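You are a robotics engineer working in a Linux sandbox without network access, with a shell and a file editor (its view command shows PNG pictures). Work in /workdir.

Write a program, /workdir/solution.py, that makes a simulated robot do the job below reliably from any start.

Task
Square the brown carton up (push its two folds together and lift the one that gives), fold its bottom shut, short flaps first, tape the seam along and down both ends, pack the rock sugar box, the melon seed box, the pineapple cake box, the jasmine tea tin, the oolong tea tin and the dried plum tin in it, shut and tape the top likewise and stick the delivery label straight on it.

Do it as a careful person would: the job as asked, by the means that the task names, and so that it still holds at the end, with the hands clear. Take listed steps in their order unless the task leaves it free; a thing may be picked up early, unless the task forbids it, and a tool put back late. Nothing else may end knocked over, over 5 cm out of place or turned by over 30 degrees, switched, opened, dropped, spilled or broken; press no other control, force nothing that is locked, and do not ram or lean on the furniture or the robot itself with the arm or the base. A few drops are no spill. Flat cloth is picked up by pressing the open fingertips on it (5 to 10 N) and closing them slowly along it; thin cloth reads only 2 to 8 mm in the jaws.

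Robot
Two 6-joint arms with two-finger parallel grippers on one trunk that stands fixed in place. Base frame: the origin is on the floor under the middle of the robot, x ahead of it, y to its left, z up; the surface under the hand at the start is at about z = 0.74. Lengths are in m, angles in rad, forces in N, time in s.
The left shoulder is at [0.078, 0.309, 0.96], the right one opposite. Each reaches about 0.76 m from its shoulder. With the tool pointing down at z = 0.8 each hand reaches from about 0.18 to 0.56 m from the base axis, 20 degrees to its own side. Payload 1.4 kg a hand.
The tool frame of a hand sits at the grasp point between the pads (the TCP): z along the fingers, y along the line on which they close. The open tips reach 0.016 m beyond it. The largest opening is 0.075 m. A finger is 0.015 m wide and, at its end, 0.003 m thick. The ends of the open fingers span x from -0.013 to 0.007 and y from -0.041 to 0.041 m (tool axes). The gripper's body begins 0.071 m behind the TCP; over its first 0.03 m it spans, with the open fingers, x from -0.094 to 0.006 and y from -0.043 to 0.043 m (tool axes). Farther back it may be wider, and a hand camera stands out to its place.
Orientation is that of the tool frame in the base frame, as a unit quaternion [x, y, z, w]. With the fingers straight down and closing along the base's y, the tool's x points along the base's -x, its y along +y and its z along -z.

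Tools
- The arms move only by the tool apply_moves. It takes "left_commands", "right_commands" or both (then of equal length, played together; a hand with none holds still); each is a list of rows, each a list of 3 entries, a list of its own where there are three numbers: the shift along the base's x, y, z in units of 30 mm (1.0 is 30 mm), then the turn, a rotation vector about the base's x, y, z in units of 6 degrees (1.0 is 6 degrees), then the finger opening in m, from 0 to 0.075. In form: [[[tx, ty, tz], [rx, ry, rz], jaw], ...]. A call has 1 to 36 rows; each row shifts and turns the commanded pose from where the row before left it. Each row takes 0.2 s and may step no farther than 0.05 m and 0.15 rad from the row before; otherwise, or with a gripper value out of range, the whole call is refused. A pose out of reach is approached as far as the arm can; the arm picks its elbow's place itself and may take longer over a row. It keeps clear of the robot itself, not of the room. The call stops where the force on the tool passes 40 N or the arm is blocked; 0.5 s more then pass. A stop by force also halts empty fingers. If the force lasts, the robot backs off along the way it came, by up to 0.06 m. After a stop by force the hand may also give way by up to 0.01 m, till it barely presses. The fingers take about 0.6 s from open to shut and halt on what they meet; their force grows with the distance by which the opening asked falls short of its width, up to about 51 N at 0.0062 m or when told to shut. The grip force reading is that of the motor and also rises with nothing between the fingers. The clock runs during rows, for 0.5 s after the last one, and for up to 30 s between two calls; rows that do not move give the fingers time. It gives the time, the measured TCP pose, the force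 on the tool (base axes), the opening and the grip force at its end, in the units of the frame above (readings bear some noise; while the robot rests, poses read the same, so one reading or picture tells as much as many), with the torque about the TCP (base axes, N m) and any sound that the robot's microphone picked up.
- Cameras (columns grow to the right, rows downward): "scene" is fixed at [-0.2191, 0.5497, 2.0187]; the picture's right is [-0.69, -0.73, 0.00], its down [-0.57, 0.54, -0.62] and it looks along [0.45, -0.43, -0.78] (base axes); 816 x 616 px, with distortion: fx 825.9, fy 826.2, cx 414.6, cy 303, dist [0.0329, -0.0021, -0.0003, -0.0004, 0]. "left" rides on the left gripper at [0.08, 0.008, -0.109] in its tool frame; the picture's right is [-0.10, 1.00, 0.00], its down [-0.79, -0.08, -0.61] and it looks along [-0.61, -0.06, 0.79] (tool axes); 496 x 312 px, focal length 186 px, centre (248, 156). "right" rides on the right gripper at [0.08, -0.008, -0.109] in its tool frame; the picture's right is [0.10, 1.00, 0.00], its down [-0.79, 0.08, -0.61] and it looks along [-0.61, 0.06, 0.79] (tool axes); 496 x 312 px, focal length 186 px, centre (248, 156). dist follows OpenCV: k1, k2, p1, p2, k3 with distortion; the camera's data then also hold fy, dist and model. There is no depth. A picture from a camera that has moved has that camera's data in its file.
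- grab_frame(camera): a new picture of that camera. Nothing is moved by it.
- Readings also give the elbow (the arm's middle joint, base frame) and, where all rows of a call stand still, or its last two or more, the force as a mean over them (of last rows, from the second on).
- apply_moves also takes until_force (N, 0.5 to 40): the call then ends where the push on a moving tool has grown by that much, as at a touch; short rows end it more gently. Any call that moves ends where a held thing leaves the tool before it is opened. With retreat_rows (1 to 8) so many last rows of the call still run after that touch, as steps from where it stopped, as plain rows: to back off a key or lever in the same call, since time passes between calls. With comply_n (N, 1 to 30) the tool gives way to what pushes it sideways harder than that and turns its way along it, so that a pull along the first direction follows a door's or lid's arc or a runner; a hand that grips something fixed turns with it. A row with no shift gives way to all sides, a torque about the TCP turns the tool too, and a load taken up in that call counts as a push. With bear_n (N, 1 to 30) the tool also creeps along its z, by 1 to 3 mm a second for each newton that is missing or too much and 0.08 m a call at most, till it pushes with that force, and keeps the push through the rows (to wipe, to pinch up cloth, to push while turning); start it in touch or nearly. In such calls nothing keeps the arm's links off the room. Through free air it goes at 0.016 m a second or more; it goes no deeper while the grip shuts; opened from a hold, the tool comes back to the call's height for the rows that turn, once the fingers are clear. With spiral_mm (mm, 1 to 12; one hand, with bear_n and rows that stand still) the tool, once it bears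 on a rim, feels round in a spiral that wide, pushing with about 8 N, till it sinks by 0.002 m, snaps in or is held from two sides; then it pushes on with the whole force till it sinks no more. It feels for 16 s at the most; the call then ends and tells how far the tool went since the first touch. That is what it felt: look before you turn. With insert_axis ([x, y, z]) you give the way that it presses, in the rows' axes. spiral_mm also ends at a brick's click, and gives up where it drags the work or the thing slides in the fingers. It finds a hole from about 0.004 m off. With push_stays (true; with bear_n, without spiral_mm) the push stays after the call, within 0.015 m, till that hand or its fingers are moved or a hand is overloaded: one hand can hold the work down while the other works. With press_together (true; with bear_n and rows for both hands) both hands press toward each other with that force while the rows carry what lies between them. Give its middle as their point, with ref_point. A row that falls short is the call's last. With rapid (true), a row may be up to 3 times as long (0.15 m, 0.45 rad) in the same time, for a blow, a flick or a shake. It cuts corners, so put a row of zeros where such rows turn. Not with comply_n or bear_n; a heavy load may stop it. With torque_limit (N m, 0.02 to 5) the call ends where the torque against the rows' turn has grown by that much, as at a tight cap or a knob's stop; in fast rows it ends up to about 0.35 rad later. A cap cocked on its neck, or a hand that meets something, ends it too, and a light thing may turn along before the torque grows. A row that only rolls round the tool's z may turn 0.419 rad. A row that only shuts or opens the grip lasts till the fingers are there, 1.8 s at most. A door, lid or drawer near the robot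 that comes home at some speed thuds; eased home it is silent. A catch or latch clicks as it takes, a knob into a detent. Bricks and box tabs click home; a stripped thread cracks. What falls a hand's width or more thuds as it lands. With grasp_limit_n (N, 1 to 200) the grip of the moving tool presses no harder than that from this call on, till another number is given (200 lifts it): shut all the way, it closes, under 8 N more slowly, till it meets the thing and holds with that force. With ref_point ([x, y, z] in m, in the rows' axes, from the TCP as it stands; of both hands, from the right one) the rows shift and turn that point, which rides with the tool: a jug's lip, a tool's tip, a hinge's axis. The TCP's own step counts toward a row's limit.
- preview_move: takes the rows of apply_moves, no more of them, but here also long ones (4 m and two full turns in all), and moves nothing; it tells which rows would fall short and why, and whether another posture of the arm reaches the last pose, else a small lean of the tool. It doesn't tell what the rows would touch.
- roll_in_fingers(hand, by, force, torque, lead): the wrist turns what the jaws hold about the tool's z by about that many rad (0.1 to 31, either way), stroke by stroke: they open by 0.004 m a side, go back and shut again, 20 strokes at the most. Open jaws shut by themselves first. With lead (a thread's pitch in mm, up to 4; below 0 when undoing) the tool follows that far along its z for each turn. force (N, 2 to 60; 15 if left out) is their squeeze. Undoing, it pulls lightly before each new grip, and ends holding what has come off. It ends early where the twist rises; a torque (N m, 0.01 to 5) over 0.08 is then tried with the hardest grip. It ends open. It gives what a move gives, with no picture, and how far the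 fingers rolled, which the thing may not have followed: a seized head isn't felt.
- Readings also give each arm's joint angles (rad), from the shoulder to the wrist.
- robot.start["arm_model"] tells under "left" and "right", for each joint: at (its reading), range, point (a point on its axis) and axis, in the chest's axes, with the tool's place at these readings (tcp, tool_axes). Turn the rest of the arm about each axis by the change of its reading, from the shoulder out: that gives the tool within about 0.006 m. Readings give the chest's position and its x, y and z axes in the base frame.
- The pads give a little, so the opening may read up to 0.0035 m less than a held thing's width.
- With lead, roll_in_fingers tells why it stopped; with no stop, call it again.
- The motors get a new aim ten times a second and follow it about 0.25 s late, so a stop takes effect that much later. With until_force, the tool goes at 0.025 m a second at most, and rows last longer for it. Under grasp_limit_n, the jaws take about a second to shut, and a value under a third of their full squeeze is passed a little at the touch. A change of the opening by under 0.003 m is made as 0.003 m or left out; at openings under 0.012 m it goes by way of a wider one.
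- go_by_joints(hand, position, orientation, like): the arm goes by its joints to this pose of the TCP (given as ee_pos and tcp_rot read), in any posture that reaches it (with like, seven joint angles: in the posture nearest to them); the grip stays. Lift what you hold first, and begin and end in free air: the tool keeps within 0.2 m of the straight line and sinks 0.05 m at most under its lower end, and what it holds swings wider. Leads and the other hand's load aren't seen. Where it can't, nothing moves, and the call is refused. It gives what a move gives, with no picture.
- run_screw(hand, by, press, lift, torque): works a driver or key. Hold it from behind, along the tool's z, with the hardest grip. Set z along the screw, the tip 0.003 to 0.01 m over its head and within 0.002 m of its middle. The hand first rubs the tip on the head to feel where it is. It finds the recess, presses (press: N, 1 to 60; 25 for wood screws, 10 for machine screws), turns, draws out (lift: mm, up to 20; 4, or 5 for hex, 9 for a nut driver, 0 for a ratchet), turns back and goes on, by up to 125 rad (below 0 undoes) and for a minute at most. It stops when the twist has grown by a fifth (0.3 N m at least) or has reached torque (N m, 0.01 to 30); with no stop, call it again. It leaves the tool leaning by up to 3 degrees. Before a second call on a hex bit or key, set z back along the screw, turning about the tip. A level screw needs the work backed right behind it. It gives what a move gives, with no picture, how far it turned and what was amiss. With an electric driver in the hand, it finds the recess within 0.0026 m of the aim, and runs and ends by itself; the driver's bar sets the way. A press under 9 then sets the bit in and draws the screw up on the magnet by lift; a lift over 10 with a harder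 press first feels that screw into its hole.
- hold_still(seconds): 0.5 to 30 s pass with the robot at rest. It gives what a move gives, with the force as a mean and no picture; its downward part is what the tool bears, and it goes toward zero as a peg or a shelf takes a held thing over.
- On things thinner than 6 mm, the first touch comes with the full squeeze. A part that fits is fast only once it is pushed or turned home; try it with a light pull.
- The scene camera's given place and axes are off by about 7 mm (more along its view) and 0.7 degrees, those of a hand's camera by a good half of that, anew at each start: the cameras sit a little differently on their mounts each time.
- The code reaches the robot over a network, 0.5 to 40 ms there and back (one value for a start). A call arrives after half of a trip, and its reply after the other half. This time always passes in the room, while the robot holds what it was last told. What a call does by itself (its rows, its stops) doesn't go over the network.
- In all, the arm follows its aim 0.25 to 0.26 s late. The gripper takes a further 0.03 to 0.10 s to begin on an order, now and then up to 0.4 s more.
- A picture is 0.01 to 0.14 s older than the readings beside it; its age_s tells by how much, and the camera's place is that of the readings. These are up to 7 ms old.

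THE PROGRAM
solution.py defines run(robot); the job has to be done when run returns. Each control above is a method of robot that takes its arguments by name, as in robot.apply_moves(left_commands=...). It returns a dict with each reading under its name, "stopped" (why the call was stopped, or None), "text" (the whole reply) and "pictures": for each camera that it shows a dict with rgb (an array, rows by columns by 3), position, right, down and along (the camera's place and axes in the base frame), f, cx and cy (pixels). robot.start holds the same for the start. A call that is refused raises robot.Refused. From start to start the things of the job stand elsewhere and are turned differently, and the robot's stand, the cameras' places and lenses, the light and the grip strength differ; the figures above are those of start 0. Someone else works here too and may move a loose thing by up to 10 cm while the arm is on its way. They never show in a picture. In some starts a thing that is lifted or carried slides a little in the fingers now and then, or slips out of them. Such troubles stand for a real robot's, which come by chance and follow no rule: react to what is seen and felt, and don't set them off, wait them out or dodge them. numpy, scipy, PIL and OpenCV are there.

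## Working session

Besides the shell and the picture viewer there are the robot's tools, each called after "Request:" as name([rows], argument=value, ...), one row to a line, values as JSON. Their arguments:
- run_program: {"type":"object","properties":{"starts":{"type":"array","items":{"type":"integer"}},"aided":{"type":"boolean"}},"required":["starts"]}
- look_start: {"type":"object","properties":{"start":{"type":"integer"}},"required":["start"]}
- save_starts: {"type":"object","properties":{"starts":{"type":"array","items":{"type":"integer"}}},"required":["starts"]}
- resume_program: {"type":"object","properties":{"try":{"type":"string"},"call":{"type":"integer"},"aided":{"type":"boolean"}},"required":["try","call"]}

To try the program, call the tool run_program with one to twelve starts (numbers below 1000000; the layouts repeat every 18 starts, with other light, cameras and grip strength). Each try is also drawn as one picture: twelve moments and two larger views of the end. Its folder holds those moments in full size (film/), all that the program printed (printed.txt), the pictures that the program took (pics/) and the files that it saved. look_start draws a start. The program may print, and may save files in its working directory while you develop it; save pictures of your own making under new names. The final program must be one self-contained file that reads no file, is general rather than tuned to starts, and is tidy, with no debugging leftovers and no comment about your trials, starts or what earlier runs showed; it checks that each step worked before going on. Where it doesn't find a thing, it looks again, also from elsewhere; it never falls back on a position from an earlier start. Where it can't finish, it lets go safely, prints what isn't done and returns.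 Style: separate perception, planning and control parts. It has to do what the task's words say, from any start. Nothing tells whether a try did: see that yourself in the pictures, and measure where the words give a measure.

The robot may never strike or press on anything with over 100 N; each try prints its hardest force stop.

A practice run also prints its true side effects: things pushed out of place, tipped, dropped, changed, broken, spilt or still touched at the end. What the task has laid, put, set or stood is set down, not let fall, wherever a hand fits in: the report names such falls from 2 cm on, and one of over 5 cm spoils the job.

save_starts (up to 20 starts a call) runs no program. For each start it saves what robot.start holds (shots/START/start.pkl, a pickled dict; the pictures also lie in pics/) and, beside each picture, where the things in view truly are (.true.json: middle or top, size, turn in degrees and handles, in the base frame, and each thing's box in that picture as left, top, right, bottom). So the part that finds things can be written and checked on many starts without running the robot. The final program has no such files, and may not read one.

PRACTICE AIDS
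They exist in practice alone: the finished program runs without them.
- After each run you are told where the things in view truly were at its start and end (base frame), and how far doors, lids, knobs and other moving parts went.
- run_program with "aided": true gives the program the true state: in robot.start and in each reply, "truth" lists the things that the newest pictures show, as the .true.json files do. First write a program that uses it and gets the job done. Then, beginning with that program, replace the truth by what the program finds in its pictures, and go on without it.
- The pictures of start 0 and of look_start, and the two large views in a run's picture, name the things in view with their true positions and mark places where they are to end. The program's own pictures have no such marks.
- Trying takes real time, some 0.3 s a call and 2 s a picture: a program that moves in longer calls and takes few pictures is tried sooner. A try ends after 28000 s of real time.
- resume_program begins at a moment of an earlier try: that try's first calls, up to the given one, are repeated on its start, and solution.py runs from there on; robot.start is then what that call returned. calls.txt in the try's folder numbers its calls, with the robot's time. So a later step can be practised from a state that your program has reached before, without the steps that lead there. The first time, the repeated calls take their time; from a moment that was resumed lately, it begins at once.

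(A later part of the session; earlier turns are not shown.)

```bash
cd /workdir && cat src/h_work.py
```

```text
# ======================================================================================
# The job: looking and getting about
# ======================================================================================

MIDDLE = vec(0.39, -0.14, TABLE)        # where both hands work well on the carton
NAMES = ['carton', 'gun', 'feeder'] + [good.name for good in GOODS]
BEFORE_LOOKING = [standing_block(vec(0.5, -0.1), (0.9, 1.6, 0.09)), standing_block(vec(0.9, -0.3), (0.5, 1.2, 0.33)),
                  standing_block(vec(0.6, -0.9), (0.9, 0.5, 0.17))]


class Workplace:
    """The robot with what it knows of the things around it."""

    troubles = ()

    def __init__(self, robot):
        self.arms = Arms(robot)
        self.eyes = Eyes(self.arms)
        self.things, self.packed = {}, []
        self.shapes = []        # those that the carton has gone through since it was last seen
        self.table, self.fixtures, self.gun_home = None, BEFORE_LOOKING, None
        scene = View.of(robot.start['pictures'][SCENE])
        self.scene_camera = scene.position
        self.parked = {hand: parking_posture(self.arms.arm[hand], scene, self.fixtures) for hand in SIDE}

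    @property
    def carton(self):
        return self.things['carton']

    def others(self, *names):
        return [thing for name, thing in self.things.items() if name not in names]

    def space(self, hand, *without, extra=(), alone=False):
        """What a hand has to keep clear of, leaving out the named things."""
        return Space(self.arms.arm[hand], blocks_of([*self.others(*without), *extra]) + self.fixtures,
                     None if alone else self.arms.balls(OTHER[hand]), self.arms.load[hand])

    def travel_to(self, hand, q, jaw, *without):
        """Go to a posture by a free way; a load is carried low and slowly."""
        def go(speed):
            plan = low_way if self.arms.load[hand] else plan_travel
            self.arms.by_joints(hand, plan(self.space(hand, *without), self.arms.joints(hand), q, jaw), jaw, speed)

        try:
            go(0.12 if self.arms.load[hand] else 0.22)
        except FellShort:
            go(0.1)

    def travel(self, hand, waypoint, *without):
        self.travel_to(hand, self.arms.arm[hand].joints(waypoint.p, waypoint.R)[0], waypoint.jaw, *without)

    def park(self, *hands):
        for hand in hands or SIDE:
            if norm(self.arms.joints(hand) - self.parked[hand]) > 0.15:
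                self.travel_to(hand, self.parked[hand], self.arms.command[hand][2])

    def planner(self, name='carton', *without):
        """A planner for work on the named thing that begins with the arms parked."""
        return Planner(self.arms.arm, self.parked, self.arms.load,
                       blocks_of(self.others(name, *without)) + self.fixtures, self.table)

    def perform(self, legs, name='carton'):
        """Go through the legs of a manoeuvre, checking after each that the hands did as planned."""
        arms, felt = self.arms, dict.fromkeys(SIDE, 0.0)
        for leg in legs:
            if leg.after and name == 'carton':
                self.shapes += [self.carton, *passing(self.carton, leg.after)]
            chains = {hand: [w.shifted(felt[hand] * Z) for w in chain] for hand, chain in leg.chains.items()}
            ends = {hand: chain[-1] for hand, chain in chains.items()}
            try:
                if leg.speed:
                    arms.follow(leg.speed, leg.rows, **chains)
            except (FellShort, Blocked) as trouble:
                short_by = max(norm(arms.pose(hand)[0] - w.p) for hand, w in ends.items())
                if isinstance(trouble, Blocked) and short_by > 0.012:
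                    raise
                arms.follow(leg.speed, 4, **{hand: [replace(w, force=0.8 * w.force)] for hand, w in ends.items()})
            if leg.exact or leg.level:
                arms.settle(ends, leg.level)
            for hand, waypoint in ends.items():
                if not leg.speed:
                    self.travel(hand, waypoint)
                if norm(arms.pose(hand)[0] - waypoint.p) > leg.slack:
                    raise Trouble(f'the {hand} hand is not where it should be')
                if leg.width and not leg.width[0] < arms.width(hand) < leg.width[1]:
                    raise Slipped(f'the {hand} hand does not hold what it should')
                if leg.feels:
                    p, R = arms.pose(hand)
                    felt[hand] += (p + R @ waypoint.R.T @ (waypoint.point - waypoint.p) - waypoint.point)[2]
            if leg.sound and not arms.heard(leg.sound):
                raise Trouble('the tape does not come off the roll')
            if leg.opens and self.lies_flat():
                raise Trouble('the carton has not given')
            if leg.hold:
                arms.wait(leg.hold)
            if leg.after:
                self.things[name] = leg.after

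    def manoeuvre(self, options, what, name='carton', floor=0.0):
        legs, _ = self.planner(name).choose(options, self.things[name], floor)
        if legs is None:
            raise NoRoom(f'no way to {what}')
        self.perform(legs, name)

    def inspect(self, *guesses, looks=1):
        """See how the carton stands: as believed or as one of the guesses. Both hands must be free."""
        carton, others, views = self.things['carton'], self.others('carton'), []
        target = carton.hull().middle
        for hand in (RIGHT, LEFT):
            self.park(OTHER[hand])
            q = watching(self.space(hand), target, self.scene_camera, self.arms.joints(hand))
            self.travel_to(hand, self.parked[hand] if q is None else q, OPEN)
            views += [self.eyes.look(hand), self.eyes.look(SCENE)]
            found = find_carton([carton, *guesses], views, others) if len(views) >= 2 * looks else None
            if found is not None:
                self.things['carton'], self.shapes = found, []
                self.park(hand)
                return found
        raise Trouble('the carton is not to be seen as it should be')

    def lies_flat(self):
        """Whether the carton is seen to lie flat, from where the cameras are."""
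        views = [self.eyes.look(SCENE), self.eyes.look(RIGHT)]
        return isinstance(find_carton([self.carton, self.carton.flattened()], views, self.others('carton')), FlatCarton)

    def shoot_from(self, hand, q):
        self.travel_to(hand, q, OPEN)
        return self.eyes.shoot(hand)

    def find(self, name, hand, from_here=False, fallen=False):
        """Find a thing anew with a free hand's camera and the scene camera, and failing that from elsewhere."""
        thing, others, views = self.things[name], self.others(name), []
        target = thing.place + 0.03 * Z
        first = None if from_here else watching(self.space(hand), target, self.scene_camera, self.arms.joints(hand))
        for turn_of_looking in range(4):
            if turn_of_looking:
                self.park(hand)
                hand = OTHER[hand] if self.arms.load[OTHER[hand]] is None else hand
                views.append(self.eyes.look(SCENE))
                first = next(reversed(varied_viewpoints(self.space(hand), [target] * turn_of_looking)), None)
            if first is not None:
                self.travel_to(hand, first, OPEN)
            views += [self.eyes.look(camera) for camera in ([hand] if turn_of_looking else [hand, SCENE])]
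            found = None if fallen else find_again(thing, views, others)
            if not found and (fallen or turn_of_looking):
                found = find_fallen(thing, views, others)
            if found:
                self.things[name] = found
                return found
        raise Trouble(f'the {name} is not to be seen')

    def views_of(self, spots, facing=Z):
        """Views of spots on a face, one after the other: the scene camera's, then those of the free hands."""
        self.park()
        yield self.eyes.look(SCENE)
        options = facing_viewpoints({hand: self.space(hand) for hand in SIDE}, spots, facing, self.others())
        for hand, q in options[:1] + options[len(options) // 3:][:1]:
            self.travel_to(hand, q, OPEN)
            view = self.eyes.look(hand)
            self.park(hand)
            yield view

    def is_there(self, good):
        """Whether the top of a good, or the label, shows its colour where it is believed to be."""
        spots = good.top_spots()
        shares = (colour_share(view, spots, good.colour, self.others()) for view in self.views_of(spots))
        return any(share is not None and share > 0.25 for share in shares)

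    def refresh(self):
        """Notice, in a picture of the whole table, which things have been moved."""
        view = self.eyes.look(SCENE)
        for name, thing in list(self.things.items()):
            outline = Outline(view, thing.solids() + hiding(self.others(name)), 3)
            if name != 'carton' and len(outline.pixels) > 10 and outline.share() < SURE:
                self.things[name] = find_again(thing, [view], self.others(name)) or thing
                if self.things[name] is thing:
                    with contextlib.suppress(Trouble):
                        self.find(name, LEFT if thing.place[1] > 0 else RIGHT)
                    self.park()

    def draw_back(self, hand):
        """Stop pushing, and draw the hand with what it holds back from whatever it is at."""
        arms = self.arms
        arms.relax(hand)
        for _ in range(2):
            space, here = self.space(hand), arms.here(hand)
            if space.clearance(arms.joints(hand), arms.width(hand)) < 0.02:
                ways = [[here.shifted(t * way) for t in (0.3, 0.6, 1)] for up in (0.07, 0.12, 0.2, 0.03)
                        for way in (up * Z, up * Z - 0.04 * here.R[:, 2], -up * here.R[:, 2])]
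                freest = max(ways, key=lambda way: sum(min(0.3, merit(space, [w], True)) for w in way))
                with contextlib.suppress(Trouble):
                    arms.go(hand, *freest, speed=0.06)
                    return

    def back_off(self, hand):
        """Let go, and draw the hand back."""
        arms = self.arms
        arms.load[hand] = None
        if arms.command[hand][2] == 0 and arms.width(hand) > 0.001:
            arms.go(hand, arms.here(hand, jaw=min(OPEN, arms.width(hand) + 0.02)), speed=0.03, rows=6)
        self.draw_back(hand)
        arms.limit_grip(hand)

    def attempt(self, step, *arguments, tries=6):
        """Do a step; after trouble, draw back, look again and go on from what is seen."""
        for left in reversed(range(tries)):
            try:
                if left < tries - 1:
                    self.recover()
                return step(*arguments)
            except (Trouble, ValueError) as trouble:        # the latter from a fit that has nothing to go on
                self.troubles += (str(trouble),)
                if not left or self.troubles.count(str(trouble)) > 7:
                    raise
                print(f'Trying again: {trouble}.')

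    def free_hands(self):
        for hand in SIDE:
            self.back_off(hand)

    def recover(self):
        self.arms.relax(*SIDE)
        self.free_hands()
        self.park()
        if self.things:
            self.refresh()
            self.inspect(*self.shapes, looks=2 if self.shapes else 1)

    def survey(self):
        """Find all the things, and learn how the arms and cameras truly stand."""
        self.park()
        shots = [self.eyes.shoot(SCENE)]
        views = [shots[0].view]
        known = find_on_table(views, {})
        if 'carton' not in known:
            raise Trouble('the carton is not to be seen')
        carton = known['carton'].place
        goods = np.mean([known[g.name].place for g in GOODS if g.name in known] + [carton + vec(0.05, 0.33, 0)], axis=0)
        gun = known['gun'].place if 'gun' in known else carton + vec(0.04, -0.33, 0)
        feeder = known['feeder'].place if 'feeder' in known else carton + vec(0.22, 0.1, 0)
        between = (goods + carton) / 2
        targets = {LEFT: [goods, between, goods - 0.1 * X, (goods + feeder) / 2, between, goods + 0.1 * X,
                          between, carton, goods, goods],
                   RIGHT: [gun, (gun + carton) / 2, gun, (feeder + carton) / 2, carton] + [between, goods, between] * 2}
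        for hand in SIDE:
            shots += [self.shoot_from(hand, q) for q in varied_viewpoints(self.space(hand), targets[hand])]
            self.park(hand)
        for _ in range(2):
            calibration, known, agreed = calibrate(shots, known, views[0])
            views = [calibration.view(shot) for shot in shots]
            known = find_on_table(views, confirmed(known, views))
        if min(agreed[hand] for hand in SIDE) < 4 or not agreed[SCENE]:
            raise Trouble('the cameras do not agree with each other')
        missing = [name for name in NAMES if name not in known]
        if missing:
            raise Trouble('not to be seen: ' + ', '.join(missing))
        self.eyes.adopt(calibration)
        self.things, self.table = known, TableMap(views, known.values())
        self.fixtures = self.table.blocks()
        touches = [*self.touch_table(LEFT, goods, MIDDLE, between), *self.touch_table(RIGHT, between, MIDDLE, gun)]
        calibration, self.things, _ = calibrate(shots, known, views[0], touches)
        self.eyes.adopt(calibration)
        self.gun_home = self.things['gun']

    def touch_table(self, hand, *targets):
        """Bear on the table near each target; yields the hand with its joint readings there."""
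        for touch in table_touches(self.space(hand), self.table, targets):
            above = touch.shifted(0.05 * Z, force=NONE)
            self.travel(hand, above)
            with contextlib.suppress(Trouble):
                self.perform([move(hand, above.shifted(-0.04 * Z), touch.shifted(-0.004 * Z), rows=4)])
                yield hand, self.arms.joints(hand)
            self.arms.go(hand, above.shifted(-0.045 * Z), above, rows=2)
        self.park(hand)
```

```bash
cd /workdir && cat src/h_work2.py src/j_pack.py
```

```text
# ======================================================================================
# The job: carrying goods
# ======================================================================================

GOOD_GRIP = 12      # newtons


class Carrying(Workplace):
    cut_short = None        # a carry into the carton in which the good slipped out

    def loose_goods(self):
        return [self.things[good.name] for good in GOODS if good.name in self.things]

    def free_spots(self, good, near, gap):
        spots = np.array([[x, y, TABLE] for x in np.arange(0.26, 0.65, 0.015) for y in np.arange(-0.15, 0.3, 0.015)])
        blocks = blocks_of(self.others(good.name)) + self.fixtures
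        room = np.min([block.distance(spots + 0.02 * Z) for block in blocks], axis=0)
        return sorted(spots[(room > gap) & (self.table.room_at(spots) > 0.038)], key=lambda spot: norm(spot - near))

    def take(self, carry):
        arms, hand, good = self.arms, carry.hand, carry.good
        above, grasp = carry.taking
        leeway = 0.004 if carry.packs else 0.008        # only a good that sits square in the fingers fits its slot
        width = (min(good.size[:2]) - 0.006, min(OPEN - 0.001, width_across(good, grasp) + leeway))
        self.perform([move(hand, grasp.shifted(0.02 * Z), exact=True),
                      move(hand, grasp, speed=0.05, exact=True, slack=0.008)])
        arms.limit_grip(hand, GOOD_GRIP)
        if not width[0] < arms.grip(hand, 0) < width[1]:
            raise Trouble(f'the {good.name} is not between the fingers, which are {arms.width(hand):.3f} m apart')
        arms.load[hand] = held(good, grasp)
        self.perform([move(hand, replace(grasp, jaw=0).shifted(0.012 * Z), replace(above, jaw=0), rows=3, width=width)])
        return width

    def carry(self, carry):
        """Take a good and set it down; if its way is blocked, put it back."""
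        arms, hand, name = self.arms, carry.hand, carry.good.name
        width = self.take(carry)
        del self.things[name]
        try:
            self.perform([reach(hand, carry.setting[0]),
                          *(move(hand, w, exact=True, width=width, slack=0.012) for w in carry.setting[:-1]),
                          move(hand, carry.setting[-1], speed=0.04, width=width, slack=0.018)])
        except Trouble:
            self.things[name] = carry.good
            if width[0] < arms.width(hand) < width[1]:
                self.draw_back(hand)
                self.travel(hand, replace(carry.taking[0], jaw=0), name)
                arms.go(hand, *(replace(w, jaw=0) for w in carry.taking), speed=0.05)
            elif carry.packs:
                self.cut_short = carry
            raise
        arms.load[hand] = None
        if carry.packs:
            self.packed.append(carry.result)
        else:
            self.things[name] = carry.result
        arms.grip(hand, carry.leaving[0].jaw)
        arms.go(hand, *carry.leaving[1:], speed=0.06)
        arms.limit_grip(hand)
        if carry.packs and not self.is_there(carry.result):
            self.things[name] = self.packed.pop()
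            raise Trouble(f'the {name} is not to be seen in the carton')

    def recover(self):
        """A good that slipped out and is not found on the table may stand in its slot."""
        super().recover()
        carry, self.cut_short = self.cut_short, None
        if carry and self.things[carry.good.name] is carry.good and self.is_there(carry.result):
            del self.things[carry.good.name]
            self.packed.append(carry.result)

    def make_carry(self, plan):
        """Make the carry that plan() gives, if any. A good that is not where it was planned for is planned for anew."""
        for _ in range(4):
            self.park()
            self.refresh()
            carry = plan()
            if carry is None:
                return False
            self.travel(carry.hand, carry.taking[0])
            seen = self.find(carry.good.name, carry.hand, from_here=True)
            seen = replace(seen, yaw=carry.good.yaw + (0 if seen.is_round else wrap(seen.yaw - carry.good.yaw, 180)))
            if norm(seen.place - carry.good.place) < 0.012 and abs(seen.yaw - carry.good.yaw) < 12:
                if norm(self.arms.pose(carry.hand)[0] - carry.taking[0].p) > 0.03:
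                    self.park(OTHER[carry.hand])
                    self.travel(carry.hand, carry.taking[0])
                self.carry(replace(carry, good=seen, taking=[riding(w, carry.good, seen) for w in carry.taking]))
                return True
        raise Trouble('the goods do not stay where they are seen')

    def next_clearing(self):
        for good in sorted(self.loose_goods(), key=lambda good: off_the_work(good.place)):
            if off_the_work(good.place) < 0:
                spaces = {hand: self.space(hand, good.name) for hand in SIDE}
                carry = clearing(spaces, good, self.free_spots(good, vec(0.4, 0.2, TABLE), 0.043))
                if carry:
                    return carry
        return None

    def clear_space(self):
        """Set the goods aside that stand where the carton is to be worked on."""
        for _ in range(2 * len(self.loose_goods())):
            if not self.attempt(self.make_carry, self.next_clearing):
                return


# ======================================================================================
# The job: packing
# ======================================================================================

class Packing(Setting):
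    def place_for_packing(self):
        def work(carton):
            return [(entering(carton, slot, FLOOR + 0.04 * (slot.below is not None)), carton) for slot in SLOTS]

        self.make_room(work, (vec(0.41, -0.19, TABLE), -12, 24), 0.3)

    def next_carry(self):
        """The next good's way into its slot or, if none has one, to a spot from where it has."""
        if len(self.packed) == len(GOODS):
            return None
        slot = SLOTS[len(self.packed)]
        level = FLOOR if slot.below is None else FLOOR + self.packed[slot.below].size[2]
        planner = PackingPlanner(self.space, self.carton, slot, level)
        goods = self.loose_goods()
        for floor, kinds in itertools.product((TIGHT, TIGHTEST), slot.kinds):
            fitting = [good for good in goods if good.is_round in kinds and good.size[2] < slot.room]
            carry, _ = max(map(planner.direct, fitting), key=lambda pair: pair[1], default=(None, 0))
            carry = carry or first_of(planner.by_way_of(good, self.free_spots(good, vec(0.38, 0, TABLE), 0.06), floor)
                                      for good in fitting)
            if carry:
                return carry
        raise Trouble('no way to pack the ' + ' or the '.join(good.name for good in goods))

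    def pack(self):
        self.attempt(self.place_for_packing)
        for _ in range(4 * len(GOODS)):
            if len(self.packed) < len(GOODS):
                self.attempt(self.make_carry, self.next_carry)
        if len(self.packed) < len(GOODS):
            raise Trouble('the goods are not all packed')
        self.attempt(self.inspect)
```

```bash
cd /workdir && ls runs/140_start160/ && cat runs/140_start160/printed.txt | cut -c1-220 | tail -40; sed -n '555,620p' runs/140_start160/calls.txt | cut -c1-200; ls runs/140_start160/pics | awk -F_ '$1>=555 && $1<=620' | tr '\n' ' '
```

```text
0.pkl
1.pkl
2.pkl
3.pkl
4.pkl
5.pkl
cal.pkl
calls.txt
film
film.png
log.txt
pics
printed.txt
solution.py
trouble.pkl
views.pkl
TROUBLE in 6 the right hand is not where it should be | perform:2909 < carry:3141 < make_carry:3188 < pack:3424 call 887 recovered at [493, 564, 615, 648, 672, 708, 743, 776, 849]
555 1199.9 s apply_moves
556 1200.6 s apply_moves
557 1201.3 s apply_moves
558 1204.1 s apply_moves
559 1206.0 s apply_moves
560 1213.9 s apply_moves
561 1214.6 s apply_moves
562 1217.0 s apply_moves
563 1218.5 s apply_moves
564 1219.3 s apply_moves
565 1220.5 s apply_moves
566 1221.5 s apply_moves
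567 1222.4 s apply_moves
568 1224.3 s apply_moves
569 1225.1 s apply_moves
570 1228.2 s apply_moves
571 1228.3 s grab_frame
572 1232.3 s apply_moves
573 1232.3 s grab_frame
574 1232.4 s grab_frame
575 1236.1 s apply_moves
576 1236.2 s grab_frame
577 1240.1 s apply_moves
578 1240.1 s grab_frame
579 1240.2 s grab_frame
580 1241.4 s apply_moves
581 1242.1 s apply_moves
582 1243.0 s apply_moves
583 1243.8 s apply_moves
584 1244.5 s apply_moves
585 1247.0 s apply_moves
586 1249.0 s apply_moves
587 1255.1 s apply_moves
588 1255.9 s apply_moves
589 1258.0 s apply_moves
590 1259.3 s apply_moves
591 1260.8 s apply_moves
592 1261.6 s apply_moves
593 1265.8 s apply_moves
594 1265.8 s grab_frame
595 1272.2 s apply_moves
596 1272.2 s grab_frame
597 1272.3 s grab_frame
598 1273.5 s apply_moves
599 1274.2 s apply_moves
600 1275.2 s apply_moves
601 1275.9 s apply_moves
602 1276.6 s apply_moves
603 1277.3 s apply_moves
604 1279.9 s apply_moves
605 1281.8 s apply_moves
606 1289.4 s apply_moves
607 1290.2 s apply_moves
608 1292.5 s apply_moves
609 1293.2 s apply_moves
610 1294.7 s apply_moves
611 1296.5 s apply_moves
612 1297.4 s apply_moves
613 1299.3 s apply_moves
614 1307.0 s apply_moves
615 1308.9 s apply_moves
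616 1309.8 s apply_moves
617 1310.8 s apply_moves
618 1312.7 s apply_moves
619 1313.6 s apply_moves
620 1315.6 s apply_moves
561_scene.json 561_scene.png 562_scene.json 562_scene.png 564_right.json 564_right.png 565_scene.json 565_scene.png 583_scene.json 583_scene.png 585_right.json 585_right.png 586_scene.json 586_scene.png 607_scene.json 607_scene.png 609_right.json 609_right.png 610_scene.json 610_scene.png 612_scene.json 612_scene.png 614_left.json 614_left.png 615_scene.json 615_scene.png 
```

```bash
cd /workdir && cat src/i_setup.py; cat dev/go.sh dev/o.sh dev/pic.py
```

```text
# ======================================================================================
# The job: setting the carton up, shutting and taping it
# ======================================================================================

TAPING_PLACE = vec(0.44, -0.14, TABLE)
FOLDED = {LEFT: 72, RIGHT: 37, FAR: 33, NEAR: 33}   # a flap that rests at this angle is folded well enough


class Setting(Carrying):
    """The steps that are done to the carton. Each goes on from what is seen, so that it can be tried again."""

    tape_begun = False      # whether the seam that is worked on may have some tape on it
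    gun_taken = None        # how the gun lay, while it is in the hand
    gun_fell = False

    def make_room(self, work, stance, enough, planner=None, least=0.0):
        """Slide the carton to where some work is comfortable, and on from there if it ends too far off.

        The stance is the best place and yaw for the work, and the leeway in the yaw.
        """
        self.clear_space()
        for share in (1, 0.6, 0.3):
            route = (planner or self.planner)().way_to_work(self.carton, stations_near(self.carton, *stance), work,
                                                            least * (share == 1), share * enough, self.planner())
            if not route:
                return
            with contextlib.suppress(NoRoom):       # the carton may have missed a stop on its way
                for goal in route:
                    self.manoeuvre(shifting(self.carton, moved_to(self.carton, goal)), 'move the carton')
                    self.inspect()

    def square_up(self):
        if self.carton.lying and self.carton.shear < 68:
            self.make_room(lambda c: [(squaring(c), c)], (MIDDLE - 0.02 * Y, -96, 20), 0.4)
            self.manoeuvre(squaring(self.carton), 'square the carton up')
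            if self.inspect(*self.shapes).shear < 68:
                raise Trouble('the carton is not square yet')

    def roll(self):
        self.make_room(lambda c: [(rolling(c), c)], (MIDDLE, -88, 20), 0.35)
        before = self.carton
        self.manoeuvre(rolling(before), 'roll the carton')
        if self.inspect(before).lying == before.lying:
            raise Trouble('the carton has not rolled')

    def stand_up(self):
        if self.carton.lying:
            self.square_up()
            self.roll()

    def turn_over(self):
        while self.carton.lying or not self.carton.taped:
            self.roll()

    def fold_short_flaps(self):
        """Goods under the right flap keep it from being bent in as far as the left one."""
        farthest = {RIGHT: 92 if self.packed else 135, LEFT: 135}
        due = [side for side in farthest if self.carton.flaps[side] < FOLDED[side]]
        for i, side in enumerate(due):
            self.make_room(lambda c: [(folding_short(c, later, farthest[later]), c) for later in due[i:]],
                           (MIDDLE + 0.03 * Y, -88, 25), 0.2 if i else 0.35)
            self.manoeuvre(folding_short(self.carton, side, farthest[side]), f'fold the {side} flap')
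            if self.inspect().flaps[side] < FOLDED[side]:
                raise Trouble(f'the {side} flap has sprung back')

    def fold_long_flaps(self):
        """They are folded where the carton can still be moved once there is no upright flap to hold it by."""
        def work(carton):
            folded = carton.with_flaps(near=46, far=46)
            return [*((folding_long(carton, later), carton) for later in due[i:]), (shoving(folded, folded), folded)]

        due = [side for side in (FAR, NEAR) if self.carton.flaps[side] < FOLDED[side]]
        for i, side in enumerate(due):
            self.make_room(work, (TAPING_PLACE, -55, 32), 0.2 if i else 0.35)
            self.manoeuvre(folding_long(self.carton, side), f'fold the {side} flap')
            if self.inspect().flaps[side] < FOLDED[side]:
                raise Trouble(f'the {side} flap has sprung back')

    def slide_gun(self, goal, slack):
        """Slide the gun until it is near enough to a goal."""
        for _ in range(10):
            gun = self.things['gun']
            if norm(gun.place - goal.place) + 0.0014 * abs(wrap(gun.yaw - goal.yaw)) < slack:
                return
            self.park()
            self.perform(gun_toward(self.planner('gun'), gun, goal), 'gun')
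            self.park(RIGHT)
            self.find('gun', RIGHT)
        raise Trouble('the tape gun does not go where it should')

    def right_gun(self):
        """Find the gun after a fall and put it back on its plate. To flip it, its handle has to pivot in the grip."""
        for _ in range(6):
            gun = self.find('gun', RIGHT, fallen=True)
            self.gun_fell = bool(gun.roll)
            if not self.gun_fell:
                return
            self.park()
            self.arms.limit_grip(RIGHT, FULL_GRIP if gun.on_edge() else 11)
            self.perform(gun_righting(self.planner('gun'), gun), 'gun')
            self.arms.limit_grip(RIGHT)
            self.park(RIGHT)
        raise Trouble('the tape gun does not lie on its plate')

    def put_gun_home(self):
        if self.gun_fell or self.find('gun', RIGHT).roll:
            self.right_gun()
        self.slide_gun(self.gun_home, 0.03)

    def tidy_gun(self):
        """Put the gun back. Where that can't be done, the job goes on, as the gun may not be needed any more."""
        try:
            self.attempt(self.put_gun_home, tries=4)
        except Trouble as trouble:
            print(f'The tape gun is not back in its place: {trouble}.')
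            self.recover()

    def take_gun(self):
        if self.gun_fell:
            self.right_gun()
        self.slide_gun(gun_staging(self.planner('gun'), self.find('gun', RIGHT)), 0.012)
        self.manoeuvre(taking_gun(self.things['gun']), 'take the tape gun', 'gun')
        grasp, self.arms.load[RIGHT] = self.arms.here(RIGHT), TAPING_GRIP.load()
        self.gun_taken = self.things.pop('gun')
        self.perform([move(RIGHT, grasp.shifted(0.01 * Z), grasp.shifted(0.03 * Z), rows=4, width=HANDLE_WIDTH)])

    def put_gun_down(self):
        """Lay the gun back as it lay."""
        down = TAPING_GRIP.waypoint(*self.gun_taken.pose())
        self.park(LEFT)
        self.perform([reach(RIGHT, down.shifted(0.03 * Z)), move(RIGHT, down.shifted(0.012 * Z), rows=4, exact=True),
                      move(RIGHT, down.shifted(0.002 * Z), rows=4, width=HANDLE_WIDTH)])
        self.arms.load[RIGHT], self.things['gun'], self.gun_taken = None, self.gun_taken, None
        self.perform([move(RIGHT, down, rows=4), release(RIGHT, replace(down, jaw=0.05)),
                      move(RIGHT, down.shifted(0.085 * Z, jaw=0.05))])

    def free_hands(self):
        """The gun is laid down first. If it has slipped out of the fingers, it is looked for later."""
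        if self.gun_taken and self.arms.width(RIGHT) > HANDLE_WIDTH[0] / 2:
            self.draw_back(RIGHT)
            self.back_off(LEFT)
            self.put_gun_down()
        elif self.gun_taken:
            self.things['gun'] = replace(self.gun_taken, place=at_height(self.arms.pose(RIGHT)[0], TABLE))
            self.gun_taken, self.gun_fell = None, True
        super().free_hands()

    def is_taped(self):
        """Whether tape shows all along the seam and down both ends."""
        for spots, facing in self.carton.tape_spots():
            covered = np.zeros(len(spots), bool)
            for view in self.views_of(spots, facing):
                covered |= tape_shown(view, self.carton, spots, facing)
                if covered.all():
                    break
            if covered.mean() < 0.8:
                return False
        return True

    def lay_tape(self):
        """With the gun in hand, run it over the seam. Where tape lies already, none is heard to come off the roll."""
        sound = None if self.tape_begun else 'rip'
        self.tape_begun, self.arms.sounds = True, []
        self.manoeuvre(taping(self.carton, sound), 'tape the seam', floor=-0.3)

    def taping_planner(self):
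        planner = self.planner('carton', 'gun')
        planner.loads = {LEFT: None, RIGHT: TAPING_GRIP.load()}
        return planner

    def tape(self):
        if self.gun_fell:
            self.tidy_gun()
        if not (self.carton.is_shut() and self.is_taped()):
            self.fold_long_flaps()
            self.make_room(lambda c: [(taping(c), c)], (TAPING_PLACE, -46, 18), 0.45, self.taping_planner)
            self.take_gun()
            self.lay_tape()
            self.put_gun_down()
            if not self.inspect(self.carton.with_flaps(near=55, far=55)).is_shut() or not self.is_taped():
                raise Trouble('the seam is not taped')
        self.tape_begun = False


#!/bin/bash
# go.sh "python args of drive"  -> writes solution.py
cd /workdir; python3 dev/build.py
cat > solution.py <<F
import sys; sys.path.insert(0,'/workdir/dev')
from drv import *
$2
def run(robot): drive(robot,$1)
F
python3 -c "import solution"
#!/bin/bash
# o.sh : run python from stdin with the dry harness
cd /workdir/dev; export OMP_NUM_THREADS=1
{ echo "from dry import *"; cat; } | python3 -
"""pic.py RUN call... : the pictures grabbed at these calls"""
import sys,glob,cv2,numpy as np,os
r='/workdir/runs/'+sys.argv[1]
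calls=[int(l.split()[0]) for l in open(r+'/calls.txt') if 'grab_frame' in l]
fs=sorted(glob.glob(r+'/pics/*.png'),key=lambda f:int(os.path.basename(f).split('_')[0])); fs=[f for f in fs if not os.path.basename(f).startswith('000')]
print(len(calls),len(fs)); ims=[]
for c in sys.argv[2:]:
    f=fs[np.argmin(np.abs(np.array(calls)-int(c)))]; im=cv2.imread(f)
    im=cv2.resize(im[100:500,90:726],(496,312),interpolation=cv2.INTER_AREA) if 'scene' in f else im[::-1,::-1].copy()
    cv2.putText(im,c+' '+os.path.basename(f),(3,14),0,0.45,(0,255,255)); ims.append(im)
ims+=[ims[0]*0]*(-len(ims)%3)
cv2.imwrite('/workdir/v/a.png',np.vstack([np.hstack(ims[i:i+3]) for i in range(0,len(ims),3)]))
```

```bash
cd /workdir && python3 dev/pic.py 140_start160 571 573 574 576 578 579 594 596 597; cat runs/140_start160/log.txt | cut -c1-250 | sed -n '1,400p' | grep -n -i -E "again|trouble|slip|left|leg" | tail -40; ls dev; cat dev/drv.py
```

```text
164 164
75:   at leg 0 of 1 [ 429 -120  792] y-12 t90 sh90 B 92 90 90 90 T 0 -0 -0 1 [ 3. -0. -1.] 0.0229
76:Trying again: stopped in row 7 (right hand): the held thing left the tool.
79:   at leg 3 of 5 [ 429 -120  792] y-12 t90 sh90 B 92 90 90 90 T 0 -0 -0 1 [1. 1. 2.] 0.0337
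80:Trying again: stopped in row 1 (right hand): the held thing left the tool.
83:   at leg 4 of 5 [ 429 -120  792] y-12 t90 sh90 B 92 90 90 90 T 0 -0 -0 1 [ 2.  1. 25.] 0.0503
84:Trying again: the right hand is not where it should be.
87:   at leg 4 of 5 [ 429 -120  792] y-12 t90 sh90 B 92 90 90 90 T -0 -0 -0 1 [ 1. -2. 28.] 0.0496
88:Trying again: the right hand is not where it should be.
91:   at leg 0 of 1 [ 429 -120  792] y-12 t90 sh90 B 92 90 90 90 T -0 -0 -0 1 [ 1. -2.  2.] 0.02
92:Trying again: stopped in row 7 (right hand): the held thing left the tool.
95:   at leg 4 of 5 [ 429 -120  792] y-12 t90 sh90 B 92 90 90 90 T -0 -0 -0 1 [ 2. -0. 26.] 0.0496
96:Trying again: the right hand is not where it should be.
99:   at leg 4 of 5 [ 429 -120  792] y-12 t90 sh90 B 92 90 90 90 T -0 -0 -0 1 [ 1.  0. 29.] 0.05
100:Trying again: the right hand is not where it should be.
103:   at leg 4 of 5 [ 429 -120  792] y-12 t90 sh90 B 92 90 90 90 T -0 -0 -0 1 [ 1.  1. 27.] 0.05
104:Trying again: the right hand is not where it should be.
109:   at leg 4 of 5 [ 423 -191  792] y-11 t90 sh90 B 92 90 90 90 T -0 -0 -0 -1 [-1. -2. 24.] 0.0492
110:Trying again: the right hand is not where it should be.
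113:   at leg 4 of 5 [ 423 -191  792] y-11 t90 sh90 B 92 90 90 90 T -1 -0 -0 -1 [ 2.  0. 25.] 0.0503
114:TROUBLE in 6 the right hand is not where it should be | perform:2909 < carry:3141 < make_carry:3188 < pack:3424 call 887
__pycache__
build.py
cal.py
cal2.py
cal3.py
cal4.py
cal5.py
cal6.py
cal7.py
cal8.py
calall.py
drv.py
dry.py
dryall.py
e1.py
ed.py
ends.py
eq.py
final_a.py
final_b.py
fing.pkl
fing.py
fing2.py
fing3.py
fing4.py
fing5.py
fing_fit.pkl
full.py
go.sh
gp.py
gq.py
gr.py
h.py
k0.py
k1.py
lay.py
layouts.py
lg.sh
lib.py
mont.py
o.sh
off.py
pic.py
sv.py
t1.py
t10.py
t11.py
t2.py
t20.py
t21.py
t22.py
t23.py
t24.py
t25.py
t26.py
t27.py
t28.py
t3.py
t4.py
t40.py
t41.py
t42.py
t5.py
t6.py
t7.py
t8.py
t9.py
tp.py
viz.py
wrap.py
x1.py
x66.py
xj.py
xk.py
ze.py
"""drive the job's steps with checkpoints"""
from h import *
from cal import errs
def tstate(w):
    t=w.arms.robot.T; c=t.get('brown carton')
    if not c: return ''
    g=lambda n:t.get('brown carton '+n,{}).get('now',-1)
    return f"{np.round(np.array(c['centre'])*1e3).astype(int)} y{c['yaw']:.0f} t{c['tilt']} sh{g('left wall'):.0f} "+' '.join(e[0].upper()+''.join(f" {g(s+' '+e+' flap'):.0f}" for s in('left','right','front','back')) for e in('bottom','top'))
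def belief(c):
    return f"{np.round(c.wall(NEAR)[0]*1e3).astype(int) if isinstance(c,Carton) else np.round((c.place-0.075*heading(c.yaw))*1e3).astype(int)} y{c.yaw:.0f} sh{c.shear:.0f} "+(' '.join(f'{v:.0f}' for v in c.flaps.values()) if isinstance(c,Carton) else '')
def instrument(w,verbose):
    perform,inspect=w.perform,w.inspect
    def p(legs,name='carton'):
        at=[0,legs[0]]
        def each():
            for i,leg in enumerate(legs):
                at[:]=i,leg; yield leg
                if verbose and leg.speed and (verbose>1 or leg.after or leg.sound or leg.feels): print('  ',i,tstate(w),*[f"{h[0]} e{((w.arms.pose(h)[0]-c[-1].p)*1e3).round().astype(int)} F{w.arms.force(h).round().astype(int)}" for h,c in leg.chains.items()])
        try: perform(each(),name)
        except Trouble: i,leg=at; print('   at leg',i,'of',len(legs),tstate(w),*[((w.arms.pose(h)[0]-c[-1].p)*1e3).round() for h,c in leg.chains.items()],*[w.arms.width(h) for h in leg.chains]); raise
    def ins(*a,**k):
        c=inspect(*a,**k)
        if verbose: print('   saw',belief(c),'| true',tstate(w))
        return c
    w.perform,w.inspect=p,ins
    call=w.arms._call
    def cl(method,**k):
        r=call(method,**k)
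        if 'out of reach' in r['text']: print('   short:',[l[:300] for l in r['text'].split('\n') if 'out of reach' in l])
        return r
    w.arms._call=cl
    cal=full.calibrate
    def c(shots,things,sv,touches=()):
        r=cal(shots,things,sv,touches); print('   agreed',*r[2].values(),f"scene share {Outline(r[0].view(shots[0]),solids_of(r[1].values()),3).share():.2f}")
        if touches:
            f=lambda arm:np.round([1e3*(lowest_of_tips(*arm[h].pose(q))-TABLE) for h,q in touches],1)
            print('   touches',''.join(h[0] for h,q in touches),f(w.arms.arm),'->',f(r[0].arm),'\n   before',errs(things,w.arms.robot.T))
            pickle.dump(([replace(s,view=replace(s.view,rgb=s.view.rgb.astype(np.float16))) for s in shots],things,touches,w.arms.robot.T),open('cal.pkl','wb'))
        return r
    full.calibrate=c
def save(w,name):
    keep={k:w.__dict__.pop(k) for k in ('perform','inspect','recover')}
    import io,contextlib
    cl=w.arms.__dict__.pop('_call')
    with contextlib.redirect_stdout(io.StringIO()): wsave(w,name)
    w.arms._call=cl
    w.__dict__.update(keep)
ALL='survey square_up stand_up fold_short_flaps tape turn_over pack fold_short_flaps tape tidy_gun stick_label let_go'.split()
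def where(e): return ' < '.join(f'{f.name}:{f.lineno}' for f in traceback.extract_tb(e.__traceback__)[:0:-1] if 'full' in f.filename and f.name not in ('attempt','_play','follow','_call'))
def drive(robot,steps,start=None,verbose=1,tries=1,quiet=False):
    """steps: a list, or the index in ALL to go on from. Checkpoints are named by index then."""
    import contextlib
    if start and '{s}' in start: start=start.format(s=__import__('os').getcwd().split('start')[-1])
    w=wload(robot,start) if start else Job(Rec(robot)); watch(w); instrument(w,verbose)
    todo=[(str(i),s) for i,s in enumerate(ALL)][steps:] if isinstance(steps,int) else [((s if isinstance(s,str) else s.__name__).replace(' ','_'),s) for s in steps]
    log=open('log.txt','w',buffering=1) if quiet else sys.stdout; end='DONE'; again=[]
    recover=w.recover
    def rec():
        again.append(w.arms.robot.n); print('   recover at call',w.arms.robot.n,tstate(w)); recover()
    w.recover=rec
    with contextlib.redirect_stdout(log):
      try:
        for name,step in todo:
            t0=time.process_time()
            if isinstance(step,str): n,*a=step.split(); w.attempt(getattr(w,n),*a,tries=tries)
            else: step(w,w.arms)
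            save(w,name)
            print(name,step if isinstance(step,str) else '','call',w.arms.robot.n,f'cpu {time.process_time()-t0:.0f}',errs(w.things,w.arms.robot.T) if step=='survey' else tstate(w))
      except Trouble as e: end=f'TROUBLE in {name} {e} | {where(e)} call {w.arms.robot.n}'; save(w,'trouble')
      except Exception: end=''.join(traceback.format_exc().splitlines(True)[-4:])[-500:]+f' call {w.arms.robot.n}'; save(w,'trouble')
      finally: dump(w)
      if quiet: print(end)
    print(end,'recovered at',again)
```

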